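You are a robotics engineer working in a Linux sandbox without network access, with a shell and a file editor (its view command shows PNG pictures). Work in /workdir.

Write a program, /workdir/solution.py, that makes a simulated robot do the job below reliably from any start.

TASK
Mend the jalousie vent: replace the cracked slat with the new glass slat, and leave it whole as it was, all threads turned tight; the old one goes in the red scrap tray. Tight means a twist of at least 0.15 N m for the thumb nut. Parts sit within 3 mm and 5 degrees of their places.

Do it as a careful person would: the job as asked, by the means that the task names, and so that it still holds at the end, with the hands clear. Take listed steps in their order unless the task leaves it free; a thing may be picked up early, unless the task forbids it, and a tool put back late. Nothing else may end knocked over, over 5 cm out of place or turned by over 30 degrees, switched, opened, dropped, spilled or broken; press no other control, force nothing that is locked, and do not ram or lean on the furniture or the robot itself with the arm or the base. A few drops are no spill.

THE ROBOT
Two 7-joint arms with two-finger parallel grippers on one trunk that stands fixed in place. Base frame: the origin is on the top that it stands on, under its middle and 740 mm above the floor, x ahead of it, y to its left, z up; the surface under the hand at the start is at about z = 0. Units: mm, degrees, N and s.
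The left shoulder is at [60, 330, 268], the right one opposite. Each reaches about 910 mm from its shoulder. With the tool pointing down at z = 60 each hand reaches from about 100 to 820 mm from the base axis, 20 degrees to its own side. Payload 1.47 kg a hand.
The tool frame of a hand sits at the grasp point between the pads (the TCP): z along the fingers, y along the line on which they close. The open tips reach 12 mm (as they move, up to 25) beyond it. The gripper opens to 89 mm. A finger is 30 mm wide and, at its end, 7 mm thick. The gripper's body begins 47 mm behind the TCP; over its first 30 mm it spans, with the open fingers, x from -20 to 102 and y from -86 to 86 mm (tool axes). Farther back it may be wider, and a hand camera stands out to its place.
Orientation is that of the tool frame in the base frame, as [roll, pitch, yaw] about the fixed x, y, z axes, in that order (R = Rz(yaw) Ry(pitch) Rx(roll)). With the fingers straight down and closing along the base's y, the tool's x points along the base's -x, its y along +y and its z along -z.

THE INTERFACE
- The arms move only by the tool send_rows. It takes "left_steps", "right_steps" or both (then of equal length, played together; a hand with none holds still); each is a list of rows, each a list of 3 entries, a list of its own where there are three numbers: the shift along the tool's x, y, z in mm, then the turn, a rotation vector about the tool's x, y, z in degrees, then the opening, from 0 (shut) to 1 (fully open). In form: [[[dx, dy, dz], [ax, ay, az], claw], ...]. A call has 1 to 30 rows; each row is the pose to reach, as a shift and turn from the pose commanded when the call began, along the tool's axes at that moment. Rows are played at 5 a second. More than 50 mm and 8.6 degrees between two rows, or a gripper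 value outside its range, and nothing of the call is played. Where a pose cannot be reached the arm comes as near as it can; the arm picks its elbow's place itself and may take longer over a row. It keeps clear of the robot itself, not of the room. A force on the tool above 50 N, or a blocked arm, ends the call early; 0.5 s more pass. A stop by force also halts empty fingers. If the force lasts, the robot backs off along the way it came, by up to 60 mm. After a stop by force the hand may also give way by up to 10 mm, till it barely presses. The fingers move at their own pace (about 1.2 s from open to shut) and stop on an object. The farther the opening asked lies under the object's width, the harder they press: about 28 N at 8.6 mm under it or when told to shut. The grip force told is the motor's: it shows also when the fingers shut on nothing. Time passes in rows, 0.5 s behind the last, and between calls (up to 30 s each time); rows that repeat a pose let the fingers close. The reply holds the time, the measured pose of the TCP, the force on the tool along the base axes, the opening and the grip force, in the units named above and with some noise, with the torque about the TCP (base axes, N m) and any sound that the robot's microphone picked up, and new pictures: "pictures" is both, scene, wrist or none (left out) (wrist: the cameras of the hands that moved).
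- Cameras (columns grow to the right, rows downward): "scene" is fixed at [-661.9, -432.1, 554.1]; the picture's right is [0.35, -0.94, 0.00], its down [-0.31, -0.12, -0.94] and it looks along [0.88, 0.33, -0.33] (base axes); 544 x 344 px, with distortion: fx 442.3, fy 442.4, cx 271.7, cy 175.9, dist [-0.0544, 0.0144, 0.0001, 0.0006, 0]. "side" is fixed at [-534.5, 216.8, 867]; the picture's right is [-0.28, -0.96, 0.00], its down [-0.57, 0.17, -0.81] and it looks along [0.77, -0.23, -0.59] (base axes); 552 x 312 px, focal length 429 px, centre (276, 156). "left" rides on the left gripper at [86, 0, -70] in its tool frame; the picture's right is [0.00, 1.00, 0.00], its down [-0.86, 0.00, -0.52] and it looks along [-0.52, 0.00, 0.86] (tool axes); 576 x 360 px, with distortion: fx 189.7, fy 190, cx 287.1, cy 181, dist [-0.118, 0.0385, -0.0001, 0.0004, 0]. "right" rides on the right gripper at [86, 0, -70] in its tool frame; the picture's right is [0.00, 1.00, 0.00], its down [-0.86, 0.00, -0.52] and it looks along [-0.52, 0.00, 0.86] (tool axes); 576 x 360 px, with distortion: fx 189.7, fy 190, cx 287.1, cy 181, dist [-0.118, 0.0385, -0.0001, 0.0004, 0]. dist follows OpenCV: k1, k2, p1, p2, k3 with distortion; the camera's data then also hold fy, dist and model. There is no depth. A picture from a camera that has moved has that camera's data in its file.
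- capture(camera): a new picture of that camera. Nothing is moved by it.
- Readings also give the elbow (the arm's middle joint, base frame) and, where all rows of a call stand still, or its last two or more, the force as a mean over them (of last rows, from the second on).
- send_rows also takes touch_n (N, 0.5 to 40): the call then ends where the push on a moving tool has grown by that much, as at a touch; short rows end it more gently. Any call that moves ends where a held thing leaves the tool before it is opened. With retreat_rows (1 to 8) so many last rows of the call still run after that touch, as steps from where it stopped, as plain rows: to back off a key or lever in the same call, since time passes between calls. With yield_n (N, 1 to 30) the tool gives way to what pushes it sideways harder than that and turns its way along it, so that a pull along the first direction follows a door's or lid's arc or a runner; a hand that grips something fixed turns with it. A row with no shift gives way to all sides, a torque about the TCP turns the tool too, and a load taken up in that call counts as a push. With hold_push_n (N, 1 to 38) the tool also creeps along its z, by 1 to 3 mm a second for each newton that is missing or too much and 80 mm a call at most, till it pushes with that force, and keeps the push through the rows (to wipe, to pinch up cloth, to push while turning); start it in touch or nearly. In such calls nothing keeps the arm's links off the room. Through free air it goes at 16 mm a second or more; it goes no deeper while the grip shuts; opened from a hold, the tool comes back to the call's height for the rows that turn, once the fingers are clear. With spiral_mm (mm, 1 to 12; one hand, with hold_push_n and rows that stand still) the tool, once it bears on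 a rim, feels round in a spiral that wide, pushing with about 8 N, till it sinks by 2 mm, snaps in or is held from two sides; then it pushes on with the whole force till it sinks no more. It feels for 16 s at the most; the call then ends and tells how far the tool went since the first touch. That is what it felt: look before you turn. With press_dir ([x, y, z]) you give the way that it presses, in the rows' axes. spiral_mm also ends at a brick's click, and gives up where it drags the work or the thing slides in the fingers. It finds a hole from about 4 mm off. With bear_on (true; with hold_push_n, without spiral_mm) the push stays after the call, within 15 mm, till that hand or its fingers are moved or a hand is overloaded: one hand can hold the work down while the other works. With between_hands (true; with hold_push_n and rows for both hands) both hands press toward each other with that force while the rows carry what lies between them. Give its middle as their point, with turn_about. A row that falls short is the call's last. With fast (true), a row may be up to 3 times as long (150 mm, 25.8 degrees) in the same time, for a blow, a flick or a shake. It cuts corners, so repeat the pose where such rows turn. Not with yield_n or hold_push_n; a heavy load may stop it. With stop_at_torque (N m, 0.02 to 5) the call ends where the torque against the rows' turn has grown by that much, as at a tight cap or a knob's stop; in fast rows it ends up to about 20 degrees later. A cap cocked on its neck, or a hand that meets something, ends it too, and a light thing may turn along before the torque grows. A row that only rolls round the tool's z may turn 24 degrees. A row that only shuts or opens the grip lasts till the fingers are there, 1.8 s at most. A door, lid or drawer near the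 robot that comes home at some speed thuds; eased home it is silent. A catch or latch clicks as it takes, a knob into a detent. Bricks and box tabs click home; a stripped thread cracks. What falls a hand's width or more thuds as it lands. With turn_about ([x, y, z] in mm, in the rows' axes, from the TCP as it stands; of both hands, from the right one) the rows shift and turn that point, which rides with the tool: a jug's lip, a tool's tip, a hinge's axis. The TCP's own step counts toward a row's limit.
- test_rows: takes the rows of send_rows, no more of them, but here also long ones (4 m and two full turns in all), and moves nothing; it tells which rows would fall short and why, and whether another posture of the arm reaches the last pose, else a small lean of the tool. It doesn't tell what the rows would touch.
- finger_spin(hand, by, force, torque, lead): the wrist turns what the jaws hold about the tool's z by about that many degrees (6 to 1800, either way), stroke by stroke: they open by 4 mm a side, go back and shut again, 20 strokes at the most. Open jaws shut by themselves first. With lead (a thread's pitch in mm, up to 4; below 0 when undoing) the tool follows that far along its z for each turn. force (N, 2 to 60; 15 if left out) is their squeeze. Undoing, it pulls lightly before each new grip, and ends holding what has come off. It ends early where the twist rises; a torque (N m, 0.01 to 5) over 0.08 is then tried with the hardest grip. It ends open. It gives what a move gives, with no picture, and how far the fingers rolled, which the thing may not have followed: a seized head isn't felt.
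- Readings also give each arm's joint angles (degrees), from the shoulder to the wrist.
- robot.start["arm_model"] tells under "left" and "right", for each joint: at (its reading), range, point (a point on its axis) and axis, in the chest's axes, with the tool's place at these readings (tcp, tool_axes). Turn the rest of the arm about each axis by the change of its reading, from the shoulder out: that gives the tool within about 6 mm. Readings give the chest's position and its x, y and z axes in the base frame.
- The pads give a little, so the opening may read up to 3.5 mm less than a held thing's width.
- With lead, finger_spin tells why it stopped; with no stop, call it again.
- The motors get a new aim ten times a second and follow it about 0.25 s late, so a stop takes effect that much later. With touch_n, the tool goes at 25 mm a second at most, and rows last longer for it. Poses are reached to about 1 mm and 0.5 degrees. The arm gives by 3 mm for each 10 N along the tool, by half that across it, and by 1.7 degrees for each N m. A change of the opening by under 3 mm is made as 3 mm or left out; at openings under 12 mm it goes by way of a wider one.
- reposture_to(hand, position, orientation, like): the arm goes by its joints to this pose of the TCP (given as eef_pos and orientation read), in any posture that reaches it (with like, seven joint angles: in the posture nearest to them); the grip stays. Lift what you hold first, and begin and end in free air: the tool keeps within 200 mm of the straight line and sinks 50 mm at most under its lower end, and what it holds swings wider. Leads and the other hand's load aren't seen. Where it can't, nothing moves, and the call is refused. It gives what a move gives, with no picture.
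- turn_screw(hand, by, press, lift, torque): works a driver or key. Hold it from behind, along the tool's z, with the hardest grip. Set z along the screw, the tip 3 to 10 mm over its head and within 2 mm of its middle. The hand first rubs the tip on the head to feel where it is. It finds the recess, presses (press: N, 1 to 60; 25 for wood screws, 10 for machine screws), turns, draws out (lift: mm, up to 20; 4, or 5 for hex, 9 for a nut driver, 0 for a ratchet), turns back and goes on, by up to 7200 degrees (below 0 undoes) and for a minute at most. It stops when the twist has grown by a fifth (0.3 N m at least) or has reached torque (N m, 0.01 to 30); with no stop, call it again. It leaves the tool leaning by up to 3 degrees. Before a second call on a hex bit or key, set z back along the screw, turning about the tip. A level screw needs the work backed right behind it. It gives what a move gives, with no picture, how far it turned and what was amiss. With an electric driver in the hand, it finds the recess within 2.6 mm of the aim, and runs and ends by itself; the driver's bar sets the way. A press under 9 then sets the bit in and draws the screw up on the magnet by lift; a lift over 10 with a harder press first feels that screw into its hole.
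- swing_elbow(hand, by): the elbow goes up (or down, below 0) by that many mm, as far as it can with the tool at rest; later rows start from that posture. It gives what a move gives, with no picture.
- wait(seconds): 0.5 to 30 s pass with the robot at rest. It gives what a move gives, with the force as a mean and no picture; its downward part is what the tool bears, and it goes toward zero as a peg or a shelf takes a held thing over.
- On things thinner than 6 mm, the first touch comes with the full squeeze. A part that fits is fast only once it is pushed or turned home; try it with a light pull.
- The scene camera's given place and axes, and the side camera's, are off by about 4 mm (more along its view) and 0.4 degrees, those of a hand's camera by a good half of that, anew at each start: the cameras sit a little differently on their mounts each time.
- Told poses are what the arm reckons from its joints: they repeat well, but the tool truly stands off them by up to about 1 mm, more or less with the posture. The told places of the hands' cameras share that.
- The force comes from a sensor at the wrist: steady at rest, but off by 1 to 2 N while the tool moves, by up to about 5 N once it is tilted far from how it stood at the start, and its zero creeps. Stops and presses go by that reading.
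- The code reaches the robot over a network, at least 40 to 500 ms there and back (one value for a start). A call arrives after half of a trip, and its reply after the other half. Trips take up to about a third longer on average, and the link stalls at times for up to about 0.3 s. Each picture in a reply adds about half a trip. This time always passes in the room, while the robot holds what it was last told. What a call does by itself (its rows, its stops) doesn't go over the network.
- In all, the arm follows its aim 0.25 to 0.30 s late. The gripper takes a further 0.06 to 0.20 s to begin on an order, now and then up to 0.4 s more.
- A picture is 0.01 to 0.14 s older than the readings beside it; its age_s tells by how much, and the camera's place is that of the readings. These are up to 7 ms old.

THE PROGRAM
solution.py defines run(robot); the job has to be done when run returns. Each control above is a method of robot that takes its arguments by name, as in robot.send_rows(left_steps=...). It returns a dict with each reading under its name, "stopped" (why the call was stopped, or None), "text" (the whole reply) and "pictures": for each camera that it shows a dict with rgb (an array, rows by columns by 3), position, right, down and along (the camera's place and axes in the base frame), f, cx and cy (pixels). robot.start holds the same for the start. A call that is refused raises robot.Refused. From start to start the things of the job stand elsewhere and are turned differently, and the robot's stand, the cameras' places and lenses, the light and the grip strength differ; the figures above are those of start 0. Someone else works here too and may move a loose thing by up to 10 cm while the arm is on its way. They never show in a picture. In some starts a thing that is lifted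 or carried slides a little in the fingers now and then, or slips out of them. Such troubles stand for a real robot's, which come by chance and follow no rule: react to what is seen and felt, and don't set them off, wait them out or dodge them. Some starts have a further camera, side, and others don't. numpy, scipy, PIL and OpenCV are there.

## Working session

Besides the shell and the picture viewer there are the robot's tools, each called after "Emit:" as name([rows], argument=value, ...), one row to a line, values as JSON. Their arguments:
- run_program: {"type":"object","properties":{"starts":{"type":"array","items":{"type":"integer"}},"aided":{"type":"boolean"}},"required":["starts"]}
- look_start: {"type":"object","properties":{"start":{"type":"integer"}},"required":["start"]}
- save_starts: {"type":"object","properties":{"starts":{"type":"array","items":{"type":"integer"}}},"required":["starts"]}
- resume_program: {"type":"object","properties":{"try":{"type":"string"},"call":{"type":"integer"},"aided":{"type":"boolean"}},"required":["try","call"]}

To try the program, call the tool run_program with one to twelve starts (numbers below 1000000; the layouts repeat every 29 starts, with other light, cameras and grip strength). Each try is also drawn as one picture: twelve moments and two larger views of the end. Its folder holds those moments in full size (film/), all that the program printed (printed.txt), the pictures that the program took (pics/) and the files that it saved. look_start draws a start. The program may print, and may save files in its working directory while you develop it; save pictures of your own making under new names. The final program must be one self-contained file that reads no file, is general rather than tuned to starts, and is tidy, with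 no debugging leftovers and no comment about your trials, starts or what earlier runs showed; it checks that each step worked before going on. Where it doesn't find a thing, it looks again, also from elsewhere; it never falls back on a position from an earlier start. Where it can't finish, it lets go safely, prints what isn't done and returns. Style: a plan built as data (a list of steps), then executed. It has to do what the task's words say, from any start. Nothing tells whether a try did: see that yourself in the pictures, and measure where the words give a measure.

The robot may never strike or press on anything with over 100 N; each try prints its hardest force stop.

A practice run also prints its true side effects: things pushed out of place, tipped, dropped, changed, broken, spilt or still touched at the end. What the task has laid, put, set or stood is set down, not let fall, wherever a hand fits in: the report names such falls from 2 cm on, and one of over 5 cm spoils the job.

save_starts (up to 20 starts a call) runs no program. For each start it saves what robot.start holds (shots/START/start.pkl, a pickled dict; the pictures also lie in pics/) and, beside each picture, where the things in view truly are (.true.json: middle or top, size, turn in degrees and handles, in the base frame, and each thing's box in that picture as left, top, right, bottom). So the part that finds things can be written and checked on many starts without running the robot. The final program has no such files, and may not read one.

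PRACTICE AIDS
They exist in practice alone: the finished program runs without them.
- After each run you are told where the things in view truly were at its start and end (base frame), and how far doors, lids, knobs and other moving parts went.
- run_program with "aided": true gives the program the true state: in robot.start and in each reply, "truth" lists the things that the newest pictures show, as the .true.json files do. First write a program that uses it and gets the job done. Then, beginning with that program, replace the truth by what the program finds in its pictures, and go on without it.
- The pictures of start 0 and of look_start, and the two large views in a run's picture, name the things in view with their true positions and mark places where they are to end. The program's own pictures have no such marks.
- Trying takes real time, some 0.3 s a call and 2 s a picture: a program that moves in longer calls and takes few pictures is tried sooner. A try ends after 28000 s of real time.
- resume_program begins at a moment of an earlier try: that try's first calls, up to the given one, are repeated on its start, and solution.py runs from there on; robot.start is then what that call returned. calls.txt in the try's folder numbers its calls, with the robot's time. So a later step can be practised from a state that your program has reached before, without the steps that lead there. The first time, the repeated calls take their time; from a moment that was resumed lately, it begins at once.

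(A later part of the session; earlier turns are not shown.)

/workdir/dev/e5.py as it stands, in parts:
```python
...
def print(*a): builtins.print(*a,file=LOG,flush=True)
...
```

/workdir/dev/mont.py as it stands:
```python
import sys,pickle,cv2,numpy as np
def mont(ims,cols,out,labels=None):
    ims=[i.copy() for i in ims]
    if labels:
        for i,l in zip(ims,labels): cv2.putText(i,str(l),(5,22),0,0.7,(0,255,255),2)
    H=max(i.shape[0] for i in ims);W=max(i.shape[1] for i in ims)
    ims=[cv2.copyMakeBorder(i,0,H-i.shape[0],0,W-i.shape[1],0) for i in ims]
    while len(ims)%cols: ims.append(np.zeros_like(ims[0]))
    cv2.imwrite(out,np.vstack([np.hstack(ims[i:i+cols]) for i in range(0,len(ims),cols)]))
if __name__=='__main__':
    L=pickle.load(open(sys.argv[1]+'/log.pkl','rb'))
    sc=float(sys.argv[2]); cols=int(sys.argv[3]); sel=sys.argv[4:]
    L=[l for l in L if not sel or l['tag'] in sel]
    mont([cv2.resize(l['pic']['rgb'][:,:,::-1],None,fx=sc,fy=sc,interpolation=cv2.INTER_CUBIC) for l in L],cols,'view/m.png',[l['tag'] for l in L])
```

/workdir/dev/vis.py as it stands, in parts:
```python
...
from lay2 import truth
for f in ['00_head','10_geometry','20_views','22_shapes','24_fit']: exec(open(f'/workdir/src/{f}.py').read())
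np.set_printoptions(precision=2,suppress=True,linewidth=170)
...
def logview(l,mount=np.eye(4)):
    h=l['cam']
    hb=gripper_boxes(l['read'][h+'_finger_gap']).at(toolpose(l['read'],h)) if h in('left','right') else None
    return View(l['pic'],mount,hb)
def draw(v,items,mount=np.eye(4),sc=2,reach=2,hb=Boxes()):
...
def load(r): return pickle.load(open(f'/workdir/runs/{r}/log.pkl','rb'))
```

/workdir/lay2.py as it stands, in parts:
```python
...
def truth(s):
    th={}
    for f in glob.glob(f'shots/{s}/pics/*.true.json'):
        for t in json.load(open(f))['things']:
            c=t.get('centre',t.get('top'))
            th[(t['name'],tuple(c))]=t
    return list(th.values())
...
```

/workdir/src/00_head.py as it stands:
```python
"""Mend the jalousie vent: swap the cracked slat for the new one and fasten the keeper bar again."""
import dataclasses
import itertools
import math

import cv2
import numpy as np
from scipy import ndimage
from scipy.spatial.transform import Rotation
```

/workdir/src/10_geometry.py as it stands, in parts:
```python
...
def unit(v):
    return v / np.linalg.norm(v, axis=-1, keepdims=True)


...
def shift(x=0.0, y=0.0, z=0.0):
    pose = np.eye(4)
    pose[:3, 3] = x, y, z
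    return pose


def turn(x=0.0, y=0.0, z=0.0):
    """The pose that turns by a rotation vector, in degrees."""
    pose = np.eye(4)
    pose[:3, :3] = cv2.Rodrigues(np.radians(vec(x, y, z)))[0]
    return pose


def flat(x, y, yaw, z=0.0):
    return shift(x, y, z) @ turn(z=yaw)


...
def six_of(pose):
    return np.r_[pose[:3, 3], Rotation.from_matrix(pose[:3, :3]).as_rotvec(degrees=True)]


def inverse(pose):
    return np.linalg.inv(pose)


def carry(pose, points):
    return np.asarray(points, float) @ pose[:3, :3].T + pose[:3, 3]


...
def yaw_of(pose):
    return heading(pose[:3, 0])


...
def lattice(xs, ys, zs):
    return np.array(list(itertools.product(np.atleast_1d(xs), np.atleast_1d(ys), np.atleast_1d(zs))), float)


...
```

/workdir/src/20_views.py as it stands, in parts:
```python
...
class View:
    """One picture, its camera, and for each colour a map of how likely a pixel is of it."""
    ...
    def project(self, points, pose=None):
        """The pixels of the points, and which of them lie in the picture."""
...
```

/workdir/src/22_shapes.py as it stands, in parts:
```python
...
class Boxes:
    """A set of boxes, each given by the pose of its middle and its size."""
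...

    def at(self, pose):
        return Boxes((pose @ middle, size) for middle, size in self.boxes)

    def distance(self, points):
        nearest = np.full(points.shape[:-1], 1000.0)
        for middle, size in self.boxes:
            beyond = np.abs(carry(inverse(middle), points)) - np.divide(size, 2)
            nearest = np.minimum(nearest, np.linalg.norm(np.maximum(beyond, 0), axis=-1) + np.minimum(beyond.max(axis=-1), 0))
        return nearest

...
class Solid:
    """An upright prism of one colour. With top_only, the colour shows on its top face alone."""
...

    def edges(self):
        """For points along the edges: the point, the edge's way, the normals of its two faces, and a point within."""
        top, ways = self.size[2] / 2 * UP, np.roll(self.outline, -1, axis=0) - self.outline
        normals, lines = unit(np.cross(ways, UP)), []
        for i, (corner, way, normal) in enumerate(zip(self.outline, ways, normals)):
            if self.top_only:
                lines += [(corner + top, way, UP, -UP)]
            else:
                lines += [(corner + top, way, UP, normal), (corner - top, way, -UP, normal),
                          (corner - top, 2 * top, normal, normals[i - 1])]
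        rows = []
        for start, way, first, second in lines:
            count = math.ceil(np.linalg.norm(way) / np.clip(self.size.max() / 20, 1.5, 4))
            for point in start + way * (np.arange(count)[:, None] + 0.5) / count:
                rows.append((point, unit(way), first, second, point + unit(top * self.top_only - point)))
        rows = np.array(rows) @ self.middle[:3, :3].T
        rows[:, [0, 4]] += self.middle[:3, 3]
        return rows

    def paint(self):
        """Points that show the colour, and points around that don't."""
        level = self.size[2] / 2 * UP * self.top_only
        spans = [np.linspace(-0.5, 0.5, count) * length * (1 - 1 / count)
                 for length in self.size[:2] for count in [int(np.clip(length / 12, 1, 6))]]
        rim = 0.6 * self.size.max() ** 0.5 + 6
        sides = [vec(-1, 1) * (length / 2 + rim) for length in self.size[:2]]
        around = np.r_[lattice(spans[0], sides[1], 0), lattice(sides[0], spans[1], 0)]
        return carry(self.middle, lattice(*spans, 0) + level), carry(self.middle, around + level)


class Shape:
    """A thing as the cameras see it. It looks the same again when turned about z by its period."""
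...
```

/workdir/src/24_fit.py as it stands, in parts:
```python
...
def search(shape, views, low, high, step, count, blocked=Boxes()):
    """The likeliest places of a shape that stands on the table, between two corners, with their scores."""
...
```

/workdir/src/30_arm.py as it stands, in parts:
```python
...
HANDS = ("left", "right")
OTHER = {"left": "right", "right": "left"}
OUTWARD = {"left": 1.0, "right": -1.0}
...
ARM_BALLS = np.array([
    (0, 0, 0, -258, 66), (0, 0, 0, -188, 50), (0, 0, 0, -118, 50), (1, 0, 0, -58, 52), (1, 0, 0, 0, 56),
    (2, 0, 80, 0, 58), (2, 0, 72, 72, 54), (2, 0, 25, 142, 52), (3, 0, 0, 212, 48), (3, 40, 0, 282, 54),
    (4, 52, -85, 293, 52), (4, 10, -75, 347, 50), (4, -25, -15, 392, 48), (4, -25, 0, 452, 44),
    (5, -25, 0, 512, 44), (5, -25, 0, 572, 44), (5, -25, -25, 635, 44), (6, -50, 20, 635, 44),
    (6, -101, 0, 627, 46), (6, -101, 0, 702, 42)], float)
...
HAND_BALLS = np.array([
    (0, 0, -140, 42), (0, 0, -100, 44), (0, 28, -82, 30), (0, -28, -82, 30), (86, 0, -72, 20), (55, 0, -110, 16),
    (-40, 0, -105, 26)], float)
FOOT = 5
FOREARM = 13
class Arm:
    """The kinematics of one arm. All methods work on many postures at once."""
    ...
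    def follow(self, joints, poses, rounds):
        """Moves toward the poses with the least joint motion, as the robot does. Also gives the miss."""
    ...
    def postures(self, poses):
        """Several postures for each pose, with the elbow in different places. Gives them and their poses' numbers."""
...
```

View /workdir/view/m.png

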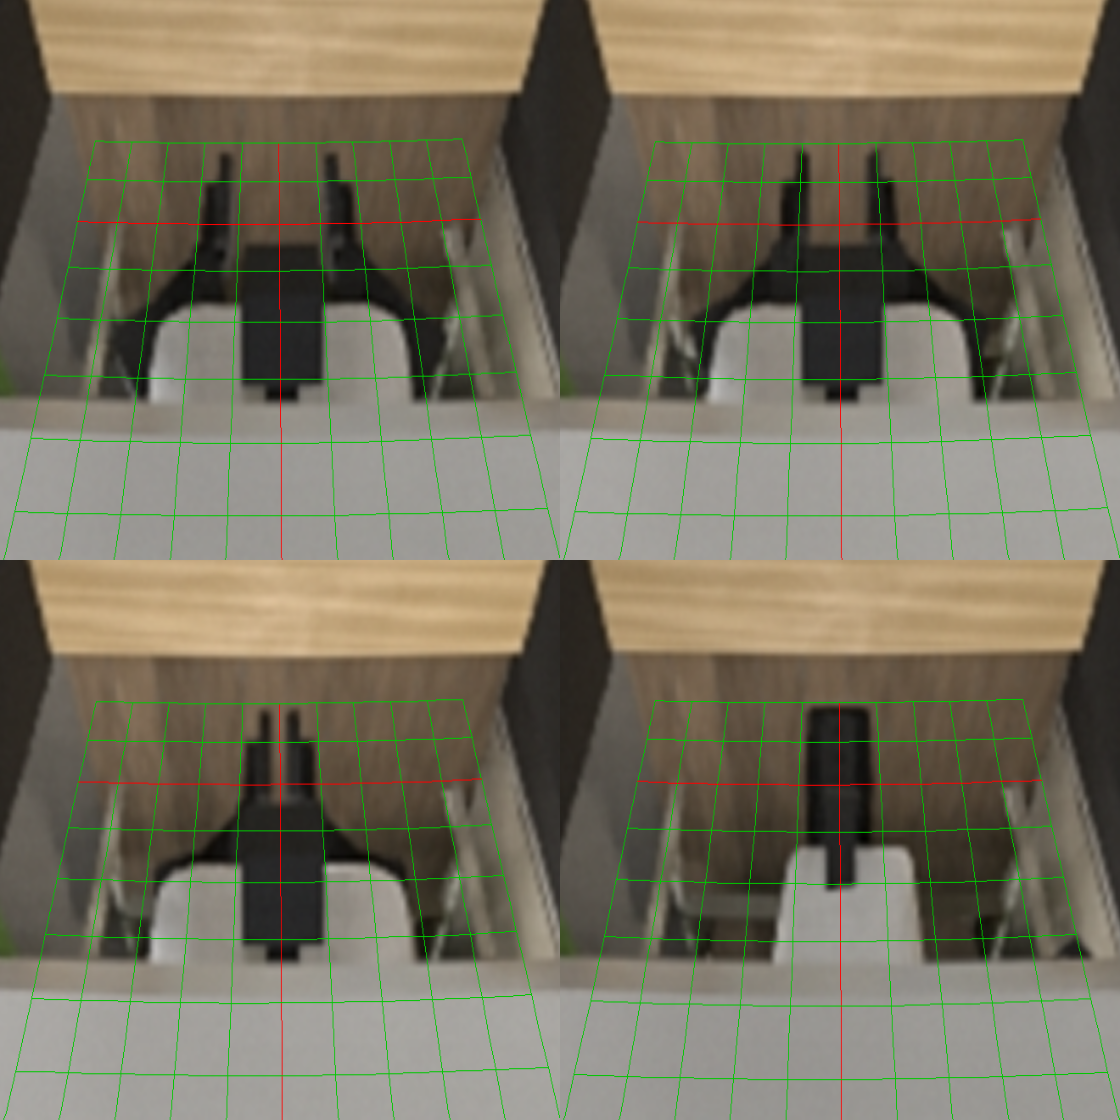

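```bash
cd /workdir
cat > src/26_things.py <<'E'


# ---------------------------------------------------------------- the things of the job

@dataclasses.dataclass(eq=False)
class Kind:
    """What a thing looks like and the room it takes. Its origin is at its foot, and the jaws close along its y."""
    shape: Shape
    extra: Boxes = Boxes()
    width: float = 0.0
    approach: float = 0.0
    squeeze: float = 0.0
    turns: int = 2
    grasps: tuple = ()

    def __post_init__(self):
        self.body = self.shape.boxes + self.extra
        self.alike = [turn(z=360 * k / self.turns) for k in range(self.turns)]
        self.skin = np.concatenate([carry(middle, lattice(*(np.linspace(-0.5, 0.5, 2 + int(length / 35)) * length for length in size)))
                                    for middle, size in self.body.boxes])


def grasp_from_above(height, offset=0.0, lean=0.0):
    """The tool's pose when the fingertips, leaning within the x-z plane, lie around the point at that height."""
    return shift(offset, 0, height) @ turn(y=lean) @ shift(z=PAD) @ DOWN


PAD = 17.0
STUD_OFFSET, STUD_TOP, POST_TOP, BAR_HEIGHT, SLAT_HEIGHT = 145.0, 107.0, 80.5, 12.0, 75.0
SLAT_SEATS = [shift(29.3 + 55 * k, 0, 44.3) @ turn(y=30.9) @ turn(z=90) @ shift(z=-SLAT_HEIGHT / 2) for k in range(-2, 3)]
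PANE = Solid("glass", shift(z=SLAT_HEIGHT / 2), (150, 6, SLAT_HEIGHT))
HOLDER_SEAT = shift(z=10) @ turn(z=90)

NUT = Kind(Shape([Solid("yellow", shift(z=10.5), (27.7, 27.7, 11), sides=20)], period=0),
           width=27.7, approach=46, squeeze=20, turns=12, grasps=(grasp_from_above(11),))
BAR = Kind(Shape([Solid("brown", shift(z=BAR_HEIGHT / 2), (320, 22, BAR_HEIGHT))], period=180),
           width=22, approach=40, squeeze=10, grasps=tuple(grasp_from_above(10.5, offset) for offset in (0, -35, 35)))
SLAT = Kind(Shape([PANE], period=180), width=6, approach=17, squeeze=0,
            grasps=tuple(grasp_from_above(SLAT_HEIGHT - 11, offset, lean)
                         for offset in (0, -25, 25, -45, 45) for lean in (0, -20, 20, -40, 40, -55, 55) if offset * lean >= 0))
HOLDER = Kind(Shape([Solid("oak", shift(z=17), (70, 100, 34))], period=180))
TRAY = Kind(Shape([Solid("red", shift(z=17.5), (110, 185, 35))], period=180))
LEAFLET = Kind(Shape([Solid("white", shift(y=-94) @ turn(x=60) @ shift(y=150), (422, 301, 3))]),
               Boxes([(shift(z=3), (420, 190, 6))]))
FRAME = Kind(Shape([Solid("white", shift(0, side * 83.4, 23), (320, 9.2, 46), top_only=True) for side in (-1, 1)]
                   + [Solid("white", shift(side * 145.15, 0, 22.65), (29.7, 152, 45.3), top_only=True) for side in (-1, 1)]),
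             Boxes([(shift(side * STUD_OFFSET, 0, top / 2), (width, width, top))
                    for side in (-1, 1) for width, top in ((14, POST_TOP), (5, STUD_TOP))]))


class Thing:
    """A thing, which stands on the table or rides on its bearer: another thing or a hand."""

    def __init__(self, name, kind, local, bearer=None, place=None):
        self.name, self.kind, self.local, self.bearer, self.place = name, kind, local, bearer, place

    @property
    def pose(self):
        return self.local if self.bearer is None else self.bearer.pose @ self.local

    def rest(self, pose, bearer=None, place=None):
        self.local, self.bearer, self.place = pose if bearer is None else inverse(bearer.pose) @ pose, bearer, place
E
python3 - <<'E'
import re
p='/workdir/src/22_shapes.py'; s=open(p).read()
s=s.replace('''    def edges(self):''','''    def at(self, pose):
        return Solid(self.colour, pose @ self.middle, self.size, len(self.outline), self.top_only)

    def edges(self):''')
s=s.replace('''        spans = [np.linspace(-0.5, 0.5, count) * length * (1 - 1 / count)
                 for length in self.size[:2] for count in [int(np.clip(length / 12, 1, 6))]]
        rim = 0.6 * self.size.max() ** 0.5 + 6
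        sides = [vec(-1, 1) * (length / 2 + rim) for length in self.size[:2]]
        around = np.r_[lattice(spans[0], sides[1], 0), lattice(sides[0], spans[1], 0)]
        return carry(self.middle, lattice(*spans, 0) + level), carry(self.middle, around + level)
''','''        thin, rim = 2 if self.top_only else np.argmin(self.size), 0.6 * self.size.max() ** 0.5 + 6
        counts = np.where(np.arange(3) == thin, 1, np.clip(self.size / 12, 1, 6).astype(int))
        spans = [((np.arange(count) + 0.5) / count - 0.5) * length for length, count in zip(self.size, counts)]
        around = np.concatenate([lattice(*spans[:i], vec(-1, 1) * (self.size[i] / 2 + rim), *spans[i + 1:])
                                 for i in range(3) if i != thin])
        return carry(self.middle, lattice(*spans) + level), carry(self.middle, around + level)
''')
open(p,'w').write(s)
E
sed -i "s/'24_fit'\]/'24_fit','26_things']/" dev/vis.py
cat > dev/t_search.py <<'E'
from vis import *
from multiprocessing import Pool
def shapes():
    fr=Shape(FRAME.shape.solids+[PANE.at(s) for s in SLAT_SEATS]+[BAR.shape.solids[0].at(shift(z=POST_TOP))]+[NUT.shape.solids[0].at(shift(u,0,92)) for u in(-145,145)])
    ho=Shape(HOLDER.shape.solids+[PANE.at(HOLDER_SEAT)],180)
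    return dict(frame=fr,leaflet=LEAFLET.shape,tray=TRAY.shape,holder=ho)
def one(a):
    s,views=a
    t=truth(s%29); out=[]; t0=time.time(); blocked=Boxes()
    for name,sh in shapes().items():
        c=search(sh,views,(0,-650),(1000,650),10,4)
        fs=[fit(sh,p,views,reaches=(10,6,4,3)) for p,_ in c]
        out.append(name[:2]+' '+' '.join('(%d,%d,%d|%.2f %.2f)'%(*f.pose[:2,3],yaw_of(f.pose),sc,f.support) for (p,sc),f in list(zip(c,fs))[:2]))
    return '%d %.0fs '%(s,time.time()-t0)+'  '.join(out)
if __name__=='__main__':
    J=[]
    for s in (8,11,14,18,21):
        J.append((s,[logview(l) for l in load('007_start%d'%s) if l['tag']=='park']))
    for r in Pool(5).map(one,J): print(r)
E
cd dev; nproc; OMP_NUM_THREADS=1 python3 t_search.py; sed -n 1,30p ../lay2.py
```

```text
2
8 6s fr (209,-182,-70|0.43 0.34) (209,-183,109|0.40 0.27)  le (520,-47,-29|0.42 0.33) (4,312,157|0.41 0.04)  tr (470,-470,119|0.83 0.58) (600,40,95|0.01 0.00)  ho (119,117,149|0.39 0.36) (252,-203,39|0.22 0.08)
11 6s fr (301,191,-30|0.41 0.34) (301,191,149|0.40 0.27)  le (643,151,-102|0.48 0.34) (701,158,-77|0.46 0.05)  tr (465,-277,55|0.78 0.46) (414,-287,145|0.65 0.21)  ho (333,423,59|0.33 0.28) (294,194,145|0.20 0.06)
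14 7s fr (456,-85,-33|0.44 0.39) (456,-84,145|0.41 0.29)  le (406,298,-15|0.47 0.38) (201,353,-15|0.45 0.16)  tr (785,65,11|0.79 0.40) (830,37,101|0.70 0.18)  ho (59,165,26|0.42 0.43) (416,-76,59|0.20 0.08)
18 6s fr (376,-20,4|0.20 0.14) (375,-20,-175|0.19 0.10)  le (425,136,22|0.49 0.12) (421,155,-164|0.45 0.13)  tr (785,137,171|0.67 0.41) (814,94,80|0.43 0.15)  ho (139,5,157|0.25 0.20) (290,-32,24|0.16 0.04)
21 6s fr (643,-35,-114|0.34 0.27) (643,-35,65|0.34 0.33)  le (631,326,-4|0.55 0.51) (514,335,-4|0.47 0.29)  tr (878,1,2|0.50 0.41) (913,40,92|0.29 0.15)  ho (198,-80,155|0.41 0.39) (665,-90,-178|0.20 0.08)
import json,glob,sys,pickle,numpy as np
def truth(s):
    th={}
    for f in glob.glob(f'shots/{s}/pics/*.true.json'):
        for t in json.load(open(f))['things']:
            c=t.get('centre',t.get('top'))
            th[(t['name'],tuple(c))]=t
    return list(th.values())
if __name__=='__main__':
  for s in range(29):
    th=truth(s)
    st=pickle.load(open(f'shots/{s}/start.pkl','rb'))
    g=lambda n:[t for t in th if t['name']==n]
    fr=g('jalousie frame')[0]; a=np.radians(fr['yaw']); u=np.array([np.cos(a),np.sin(a)])
    cr=g('cracked slat')[0]
    new=[t for t in g('glass slat') if t['tilt']<10]
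    lf=g('leaflet'); tr=g('red scrap tray')
    f=lambda t:(tuple(int(v) for v in t[0].get('centre',t[0].get('top'))[:2]),int(t[0]['yaw'])) if t else None
    print(s,'fr',f([fr]),fr['size'],'cr u=%.0f'%((np.array(cr['centre'][:2])-fr['centre'][:2])@u),'new',f(new),'leaf',f(lf),'tray',f(tr),list(st['pictures']),[int(v) for v in st['left_eef_pos']],[int(v) for v in st['right_eef_pos']], sorted(set(t['name'] for t in th)-{'jalousie frame','glass slat','cracked slat','keeper bar','leaflet','red scrap tray','scrap tray','slat holder','thumb nut'}))
```

```bash
cd /workdir; python3 - <<'E'
import sys; sys.path.insert(0,'dev')
from vis import *
for s in (0,8,11,14,18,21):
    t=truth(s); print(s,[(x['name'],x.get('centre',x.get('top')),x['yaw'],x['size']) for x in t if x['name']=='slat holder' or (x['name']=='glass slat' and x['tilt']<10)])
ho=Shape(HOLDER.shape.solids+[PANE.at(HOLDER_SEAT)],180)
ims=[]
for r,s in (('007_start8',8),('007_start11',11),('007_start14',14)):
    t=[x for x in truth(s) if x['name']=='glass slat' and x['tilt']<10][0]; P=flat(*t['centre'][:2],t['yaw'])
    best=[]
    for l in load(r):
        v=logview(l); px,seen=v.project(carry(P,[[0,0,30]]))
        if seen[0] and l['cam'] in('left','right'): best.append((np.linalg.norm(v.pose[:3,3]-P[:3,3]),l['tag'],v,px[0]))
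    best.sort(key=lambda b:b[0])
    for d,tag,v,px in best[:1]:
        f=fit(ho,P,[v]); print(r,tag,int(d),six_of(inverse(P)@f.pose),f.support)
        im=draw(v,[(ho,f.pose)],sc=4); im=cv2.copyMakeBorder(im,200,200,200,200,0); x,y=(px*4).astype(int); ims.append(im[y:y+400,x:x+400])
cv2.imwrite('view/m.png',np.hstack(ims))
E
```

```text
0 [('glass slat', [145.0, -6.0, 48.0], -5.0, [6.0, 150.0, 75.0]), ('slat holder', [145.0, -6.0, 17.0], -5.0, [70.0, 100.0, 34.0])]
8 [('glass slat', [115.0, 123.0, 48.0], -32.0, [6.0, 150.0, 75.0]), ('slat holder', [115.0, 123.0, 17.0], -32.0, [70.0, 100.0, 34.0])]
11 [('glass slat', [326.0, 430.0, 48.0], -121.0, [6.0, 150.0, 75.0]), ('slat holder', [326.0, 430.0, 17.0], -121.0, [70.0, 100.0, 34.0])]
14 [('glass slat', [57.0, 159.0, 48.0], 28.0, [6.0, 150.0, 75.0])]
18 [('glass slat', [135.0, 11.0, 48.0], -23.0, [6.0, 150.0, 75.0]), ('slat holder', [135.0, 11.0, 17.0], -23.0, [70.0, 100.0, 34.0])]
21 [('glass slat', [195.0, -77.0, 48.0], -24.0, [6.0, 150.0, 75.0]), ('slat holder', [195.0, -77.0, 17.0], -24.0, [70.0, 100.0, 34.0])]
007_start8 s2 639 [-1.47 -1.38  0.    0.    0.   -0.21] 0.6176677194707585
007_start11 out 509 [-3.17  0.89  0.    0.    0.    0.09] 0.429606797822627
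007_start14 s2 674 [ 3.29 -6.69  0.    0.    0.    0.15] 0.6055030264846244
```

View /workdir/view/m.png

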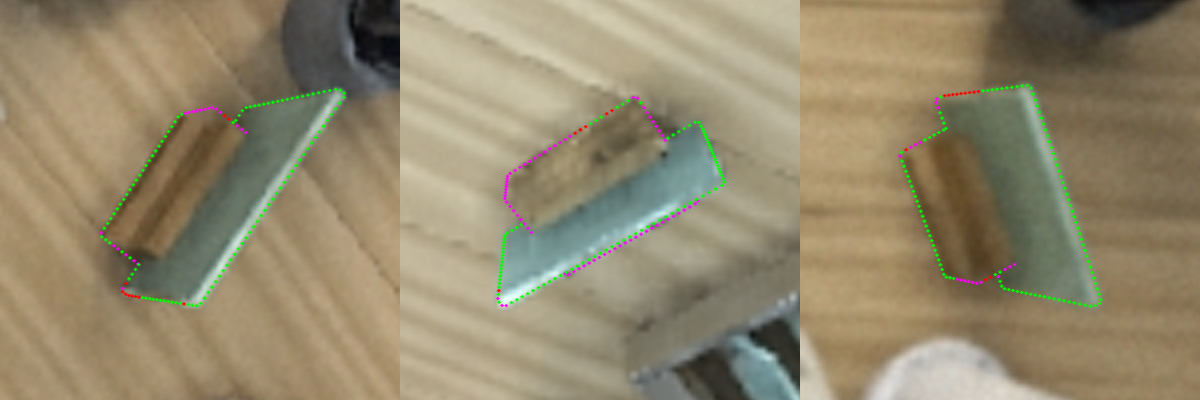

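```bash
cd /workdir; cat > src/26_things.py <<'E'


# ---------------------------------------------------------------- the things of the job

@dataclasses.dataclass(eq=False)
class Kind:
    """What a thing looks like and the room it takes. Its origin is at its foot, and the jaws close along its y."""
    solids: list
    body: Boxes
    turns: int = 2
    snug: bool = True
    width: float = 0.0
    approach: float = 0.0
    squeeze: float = 0.0
    grasps: tuple = ()

    def __post_init__(self):
        self.alike = [turn(z=360 * k / self.turns) for k in range(self.turns)]
        self.skin = np.concatenate([
            carry(middle, lattice(*(np.linspace(-0.5, 0.5, 2 + int(length / 35)) * length for length in size)))
            for middle, size in self.body.boxes])


def block(length, width, top, x=0.0, y=0.0):
    return shift(x, y, top / 2), vec(length, width, top)


def grasp_at(height, offset=0.0, lean=0.0):
    """The tool's pose when the pads, leaning within the x-z plane, lie on the point at that height."""
    return shift(offset, 0, height) @ turn(y=lean) @ shift(z=17) @ DOWN


SIDES = (-1, 1)
STUD_OFFSET, STUD_TOP, POST_TOP, BAR_TOP, THREAD = 145.0, 107.0, 80.5, 92.5, 6.5
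SLAT_SEATS = [shift(29.3 + 55 * k, 0, 44.3) @ turn(y=30.9) @ turn(z=90) @ shift(z=-37.5) for k in range(-2, 3)]
RAILS = ([block(320, 9.2, 46, y=83.4 * side) for side in SIDES]
         + [block(29.7, 152, 45.3, x=145.15 * side) for side in SIDES])
STUDS = [block(width, width, top, x=STUD_OFFSET * side) for side in SIDES for width, top in ((14, POST_TOP), (5, STUD_TOP))]
TRAY_WALLS = ([block(110, 185, 4)] + [block(4, 185, 35, x=53 * side) for side in SIDES]
              + [block(110, 4, 35, y=90.5 * side) for side in SIDES])
BOARD = shift(y=-94) @ turn(x=60) @ shift(y=150), vec(422, 301, 3)

FRAME = Kind([Solid("white", *rail, top_only=True) for rail in RAILS], Boxes(RAILS + STUDS), turns=1)
HOLDER = Kind([], Boxes([block(70, 100, 34)]))
TRAY = Kind([Solid("red", *block(110, 185, 35))], Boxes(TRAY_WALLS))
LEAFLET = Kind([Solid("white", *BOARD)], Boxes([BOARD, block(420, 190, 6)]), turns=1)
NUT = Kind([Solid("yellow", shift(z=10), (27.7, 27.7, 11), sides=20)], Boxes([block(22, 22, 15.5)]), turns=12,
           width=27.7, approach=46, squeeze=19, grasps=(grasp_at(11),))
BAR = Kind([Solid("brown", *block(320, 22, 12))], Boxes([block(320, 22, 12)]), snug=False,
           width=22, approach=40, squeeze=10, grasps=(grasp_at(10.5, 62),))
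SLAT = Kind([Solid("glass", *block(150, 6, 75))], Boxes([block(150, 6, 75)]), width=6, approach=18, squeeze=0,
            grasps=tuple(grasp_at(64, offset, lean) for offset in (0, -25, 25, -45, 45)
                         for lean in (0, -20, 20, -40, 40, -55, 55) if offset * lean >= 0))


class Thing:
    """A thing, which lies on the table or rides on its bearer: another thing or a hand."""

    def __init__(self, name, kind, local=None, bearer=None):
        self.name, self.kind, self.local, self.bearer, self.place = name, kind, local, bearer, None

    @property
    def pose(self):
        return self.local if self.bearer is None else self.bearer.pose @ self.local

    def rest(self, pose, bearer=None, place=None):
        self.local, self.bearer, self.place = pose if bearer is None else inverse(bearer.pose) @ pose, bearer, place
E
cat > src/32_hand.py <<'E'


# ---------------------------------------------------------------- the hands

FULL_OPENING = 89.0
MOST_ROWS = 30


class Trouble(Exception):
    """Something didn't go as it should."""


def gripper_boxes(gap):
    """The parts of the gripper that hide things from its own camera, in the tool frame."""
    tip = 25 - 13 * np.clip((gap - 45) / 44, 0, 1) ** 2
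    return Boxes([(shift(z=-79), vec(48, 120, 66))]
                 + [(shift(0, side * (gap / 2 + 8), tip - 30), vec(33, 18.5, 62)) for side in SIDES]
                 + [(shift(0, side * (gap / 2 + 24), tip - 72), vec(34, 50, 44)) for side in SIDES])


def finger_balls(gap):
    """Balls that cover the fingers, in the tool frame: x, y, z, the radius, and the room wanted around it."""
    one = [(x, y, z, radius, room) for x in (-10, 10)
           for y, z, radius, room in ((3.5, 20.5, 4.5, 3), (7.5, 3, 8, 5), (7.5, -15, 8, 5))]
    one += [(0, 12, -38, 16, 8), (0, 32, -60, 20, 10)]
    return np.array([(x, side * (gap / 2 + y), *rest) for side in SIDES for x, y, *rest in one])


class Hand:
    """One hand: its newest readings, what it holds, and its moves."""

    def __init__(self, robot, name):
        self.robot, self.name, self.arm = robot, name, Arm(robot.start, name)
        self.opening, self.load, self.mount, self.parked = FULL_OPENING, None, None, False
        self.note(robot.start)

    def note(self, reply):
        self.pose = shift(*reply[f"{self.name}_eef_pos"])
        self.pose[:3, :3] = Rotation.from_euler("xyz", reply[f"{self.name}_orientation"], degrees=True).as_matrix()
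        self.joints, self.force, self.moment = (
            vec(*reply[f"{self.name}_{key}"]) for key in ("joint angles", "wrist_force", "moment"))
        self.gap = reply[f"{self.name}_finger_gap"]

    def check(self, reply, may_stop=False):
        """Takes in a move's reply. Tells whether a touch or a twist that was asked for has ended it."""
        self.note(reply)
        self.parked, stopped = False, reply["stopped"] or ""
        if self.load and self.gap < self.load.kind.width - 4:
            lost, self.load = self.load, None
            lost.rest(lost.pose)
            raise Trouble(f"the {lost.name} slipped out of the fingers")
        if stopped and not (may_stop and any(words in stopped for words in ("asked", "sank"))):
            raise Trouble(f"the {self.name} hand {stopped}")
        return bool(stopped)

    def play(self, rows, **options):
        steps = [[row[:3].tolist(), row[3:].tolist(), self.opening / FULL_OPENING] for row in rows]
        return self.check(self.robot.send_rows(**{f"{self.name}_steps": steps}, **options), may_stop=bool(options))

    def move(self, goal, pace=20.0, **options):
        """Goes straight to the goal, by pace mm a row."""
        step = six_of(inverse(self.pose) @ goal)
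        count = math.ceil(max(min(np.linalg.norm(step[:3]) / pace, MOST_ROWS), np.linalg.norm(step[3:]) / 7, 1))
        return self.play([step * (k + 1) / count for k in range(count)], **options)

    def settle(self, goal):
        """Corrects the small misses that friction in the joints leaves."""
        for _ in range(4):
            miss = six_of(inverse(self.pose) @ goal)
            if np.linalg.norm(miss[:3]) < 0.35 and np.linalg.norm(miss[3:]) < 0.15:
                return
            self.move(goal, pace=5)

    def roll(self, degrees, lead=0.0, pace=24.0, aside=vec(0, 0, 0), **options):
        """Rolls about the tool's z, going along it by lead mm a turn. The first row only sets the jaws."""
        angles = np.linspace(0, degrees, 1 + math.ceil(abs(degrees) / pace))
        return self.play([np.r_[aside + lead * angle / 360 * UP, 0, 0, angle] for angle in angles], **options)

    def set_jaws(self, opening):
        if opening != self.opening:
            self.opening = opening
            self.play([np.zeros(6)])

    def feel_for_hole(self, push, radius):
        self.play([np.zeros(6)] * 2, hold_push_n=push, spiral_mm=radius)

    def repose(self, pose, joints):
        angles = Rotation.from_matrix(pose[:3, :3]).as_euler("xyz", degrees=True)
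        self.check(self.robot.reposture_to(hand=self.name, position=pose[:3, 3].tolist(),
                                           orientation=angles.tolist(), like=joints.tolist()))

    def look(self):
        picture = self.robot.capture(camera=self.name)["pictures"][self.name]
        return View(picture, np.eye(4) if self.mount is None else self.mount, gripper_boxes(self.gap).at(self.pose))
E
cat > src/40_planner.py <<'E'


# ---------------------------------------------------------------- planning moves

# Balls that cover the camera mast between the arms.
MAST = np.array([(0, 0, 25, 48), (0, 0, 70, 42)] + [(x, 0, 100, 30) for x in (-80, -35, 10, 55)]
                + [(-5 - 0.25 * z, 0, 100 + z, 30) for z in range(40, 600, 45)], float)
TOO_CROWDED = 0.8
# For each joint: the range to keep within, and how far inside of it to stay by choice.
JOINT_LOW, JOINT_HIGH = vec(-150, -105, -150, 32, -150, -80, -142), vec(150, 105, 150, 165, 150, 160, 142)
JOINT_EASE = vec(50, 30, 70, 25, 60, 30, 15)


@dataclasses.dataclass
class Lane:
    """The tool's way in to a seat: its poses from where it waits on, and the posture to wait in."""
    seat: np.ndarray
    grasp: np.ndarray
    poses: list
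    cost: float = 0.0
    sweep: float = 0.0
    joints: np.ndarray = None


def beyond_balls(points, centres, radii):
    return (np.linalg.norm(points[..., None, :] - centres, axis=-1) - radii).min(axis=-1)


class Planner:
    """Chooses postures and ways that keep the arms clear of the things, the robot and the room."""

    def __init__(self, scene, hands):
        self.scene, self.hands = scene, hands
        feet = np.array([hand.arm.shoulder * (1, 1, 0) for hand in hands.values()])
        self.own_ground = np.concatenate([foot + lattice((-47, 47), (-47, 47), 0) for foot in feet])
        self.fixed = np.r_[MAST, np.concatenate([np.c_[hand.arm.ball_points, hand.arm.ball_radii][:FOOT] for hand in hands.values()])]

    def beyond_table(self, points, more=np.zeros((0, 3))):
        """How far the points lie outside the ground that the robot and the things are seen to stand on."""
        known = np.concatenate([self.own_ground, more] + [carry(thing.pose, thing.kind.skin) for thing in self.scene.standing()])
        sides = spatial.ConvexHull(known[:, :2]).equations
        return (points[..., :2] @ sides[:, :2].T + sides[:, 2]).max(axis=-1)

    def crowding(self, hand, joints, tool_balls, obstacles):
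        """For each posture: 0 where all parts of the arm have the room that they want, 1 where one touches."""
        arm, other = hand.arm, self.hands[OTHER[hand.name]]
        tools = arm.poses(joints)
        points = np.concatenate([arm.balls(joints), tool_balls[:, :3] @ tools[:, :3, :3].transpose(0, 2, 1) + tools[:, None, :3, 3]], axis=1)
        radii = np.r_[arm.ball_radii, tool_balls[:, 3]]
        room = np.r_[[40] * len(ARM_BALLS), [15] * len(HAND_BALLS), tool_balls[:, 4]]
        others = np.r_[np.c_[other.arm.balls(other.joints[None])[0], other.arm.ball_radii + 15],
                       np.c_[carry(other.pose, [(0, 0, -20)]), 75], MAST]
        free = np.minimum(np.minimum(obstacles.distance(points), points[..., 2]), beyond_balls(points, others[:, :3], others[:, 3]))
        free[:, FOREARM:] = np.minimum(free[:, FOREARM:], beyond_balls(points[:, FOREARM:], self.fixed[:, :3], self.fixed[:, 3]))
        crowding = (1 - (free - radii) / room)[:, FOOT:].max(axis=1)
        parks = np.array([park_pose(name)[:3, 3] for name in HANDS])
        return np.maximum(np.maximum(crowding, self.beyond_table(points[:, ELBOW:], parks).max(axis=1) / 90), 0)

    def strain(self, joints):
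        """For each posture: 0 where it is easy, 1 or more where a joint is too near its end."""
        return np.maximum(1 - np.minimum(joints - JOINT_LOW, JOINT_HIGH - joints) / JOINT_EASE, 0).max(axis=1)

    def rate(self, hand, lanes, opening, obstacles):
        """The lanes that the hand can follow, each in its best posture, the best first."""
        if not lanes:
            return []
        poses = np.array([lane.poses for lane in lanes])
        first, numbers = hand.arm.postures(poses[:, 0])
        joints, costs = first, np.square(first[:, [2, 4]] / 120).sum(axis=1) * 0.3
        for k in range(poses.shape[1]):
            if not len(joints):
                return []
            joints, miss = hand.arm.follow(joints, poses[numbers, k], 6)
            crowding, strain = self.crowding(hand, joints, finger_balls(opening), obstacles), self.strain(joints)
            costs = costs + (3 * crowding ** 2 + 2 * strain ** 2) / poses.shape[1]
            able = (miss < 1) & (crowding < TOO_CROWDED) & (strain < 1)
            first, numbers, joints, costs = first[able], numbers[able], joints[able], costs[able]
        best = {}
        for i in np.argsort(-costs):
            lane = lanes[numbers[i]]
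            best[numbers[i]] = dataclasses.replace(lane, cost=lane.cost + costs[i], joints=first[i])
        return sorted(best.values(), key=lambda lane: lane.cost)

    def lifted(self, hand, joints, height, inward):
        """The posture with the tool that much higher and nearer to the shoulder, as far as the arm gets there."""
        pose = hand.arm.poses(joints[None])[0]
        way = height * UP + inward * unit((hand.arm.shoulder - pose[:3, 3]) * (1, 1, 0))
        for share in np.linspace(0.2, 1, 5):
            further, miss = hand.arm.follow(joints[None], shift(*way * share) @ pose, 4)
            if miss[0] > 1 or self.strain(further)[0] > max(1, self.strain(joints[None])[0]):
                break
            joints = further[0]
        return joints

    def routes(self, hand, goal):
        """Lists of postures that lead to the goal by clear sweeps of the joints, the best first."""
        obstacles, balls = self.scene.boxes(hand.load), finger_balls(hand.gap) * (1, 1, 1, 1, 2)
        if hand.load:
            skin = carry(hand.load.local, hand.load.kind.skin)
            balls = np.r_[balls, np.c_[skin, np.zeros(len(skin)), np.full(len(skin), 30)]]
        lifts = [(70, 0), (150, 0), (100, 90), (220, 60), (120, -70)]
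        leaving = [[]] + [[self.lifted(hand, hand.joints, *lift)] for lift in lifts]
        coming = [[]] + [[self.lifted(hand, goal, *lift)] for lift in lifts]
        known, routes = {}, []

        def leg_cost(start, end):
            key = start.tobytes() + end.tobytes()
            if key not in known:
                joints = np.linspace(start, end, 6 + int(np.abs(end - start).max() / 4))
                crowding, tools = self.crowding(hand, joints, balls, obstacles), hand.arm.poses(joints)[:, :3, 3]
                wide = np.linalg.norm(tools - np.linspace(tools[0], tools[-1], len(tools)), axis=1).max() > 170
                low = tools[:, 2].min() < tools[[0, -1], 2].min() - 35
                blocked = crowding.max() > max(0.6, crowding[[0, -1]].max() + 0.05)
                known[key] = math.inf if wide or low or blocked else 1 + 10 * np.mean(crowding ** 2) + 3 * crowding.max()
            return known[key]

        for middle in ([], [PARKED * (hand.arm.side, 1, 1, 1, 1, 1, 1)]):
            for first, last in itertools.product(leaving, coming):
                route = first + middle + last + [goal]
                routes.append((sum(map(leg_cost, [hand.joints] + route, route)), len(routes), route))
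            if min(routes)[0] < math.inf:
                break
        return [route for cost, _, route in sorted(routes) if cost < math.inf]

    def travel(self, hand, goal):
        """Takes the arm into the goal's posture."""
        if np.abs(goal - hand.joints).max() < 6:
            hand.move(hand.arm.poses(goal[None])[0], pace=10)
            return
        refused = []
        for _ in range(4):
            routes = [route for route in self.routes(hand, goal)
                      if not any(np.allclose((hand.joints, route[0]), leg, atol=1) for leg in refused)]
            if not routes:
                break
            try:
                for joints in routes[0]:
                    hand.repose(hand.arm.poses(joints[None])[0], joints)
                return
            except hand.robot.Refused:
                refused.append((hand.joints, joints))
        raise Trouble(f"there is no clear way for the {hand.name} arm")

    def park(self, hand):
        if not hand.parked:
            joints = hand.arm.follow(PARKED[None], park_pose(hand.name), 8)[0][0]
            self.travel(hand, joints)
            hand.parked = True


PARKED = vec(0, 0, 0, 110, 0, 70, 0)


def park_pose(name):
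    return flat(470, 330 * OUTWARD[name], 0, 430) @ DOWN
E
sed -i 's/\[PARKED \* (hand.arm.side, 1, 1, 1, 1, 1, 1)\]/[PARKED]/' src/40_planner.py
sed -i 's/^from scipy import ndimage/from scipy import ndimage, spatial/' src/00_head.py
sed -i 's/^FOOT = 5/FOOT = 5\nELBOW = 8/' src/30_arm.py
grep -n "park\|repost" dev/e5.py | tail -12 | cut -c1-220; grep -n "Refused" -r runs/007_start0/*.txt | head -3; python3 - <<'E'
import sys; sys.path.insert(0,'/workdir/dev')
from vis import *
L=load('007_start8')
for l in L:
    if l['tag']=='park': print(l['cam'],l['read'].get('left_joint angles'),l['read'].get('right_joint angles'))
E
```

```text
9:    if n%29: return repost(robot,b)
15:    repost(robot,b,True)
81:def repost(robot,b,short=False):
87:            r=robot.reposture_to(hand=h,position=list(map(float,P[:3,3])),orientation=list(map(float,Rot.from_matrix(P[:3,:3]).as_euler('xyz',degrees=True))),like=list(map(float,q)))
94:        rep(h,flat(470,s*330,0,430)@DOWN,0,'park'); b.wait(h,0.5,'w'); b.go(h,b.cmd[h][0]+A(0,0,5),tag='row'); b.snap(h,'park')
left [1.5, -10.0, -1.4, 93.5, -0.2, 96.2, -0.1] [-62.5, -19.6, 29.2, 108.8, 9.4, 88.5, 145.2]
right [1.5, -10.0, -1.4, 93.5, -0.2, 96.2, -0.1] [-0.7, -10.0, 0.6, 93.6, 0.0, 96.2, 0.1]
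scene [1.5, -10.0, -1.4, 93.5, -0.2, 96.2, -0.1] [-0.7, -10.0, 0.6, 93.6, 0.0, 96.2, 0.1]
side [1.5, -10.0, -1.4, 93.5, -0.2, 96.2, -0.1] [-0.7, -10.0, 0.6, 93.6, 0.0, 96.2, 0.1]
```

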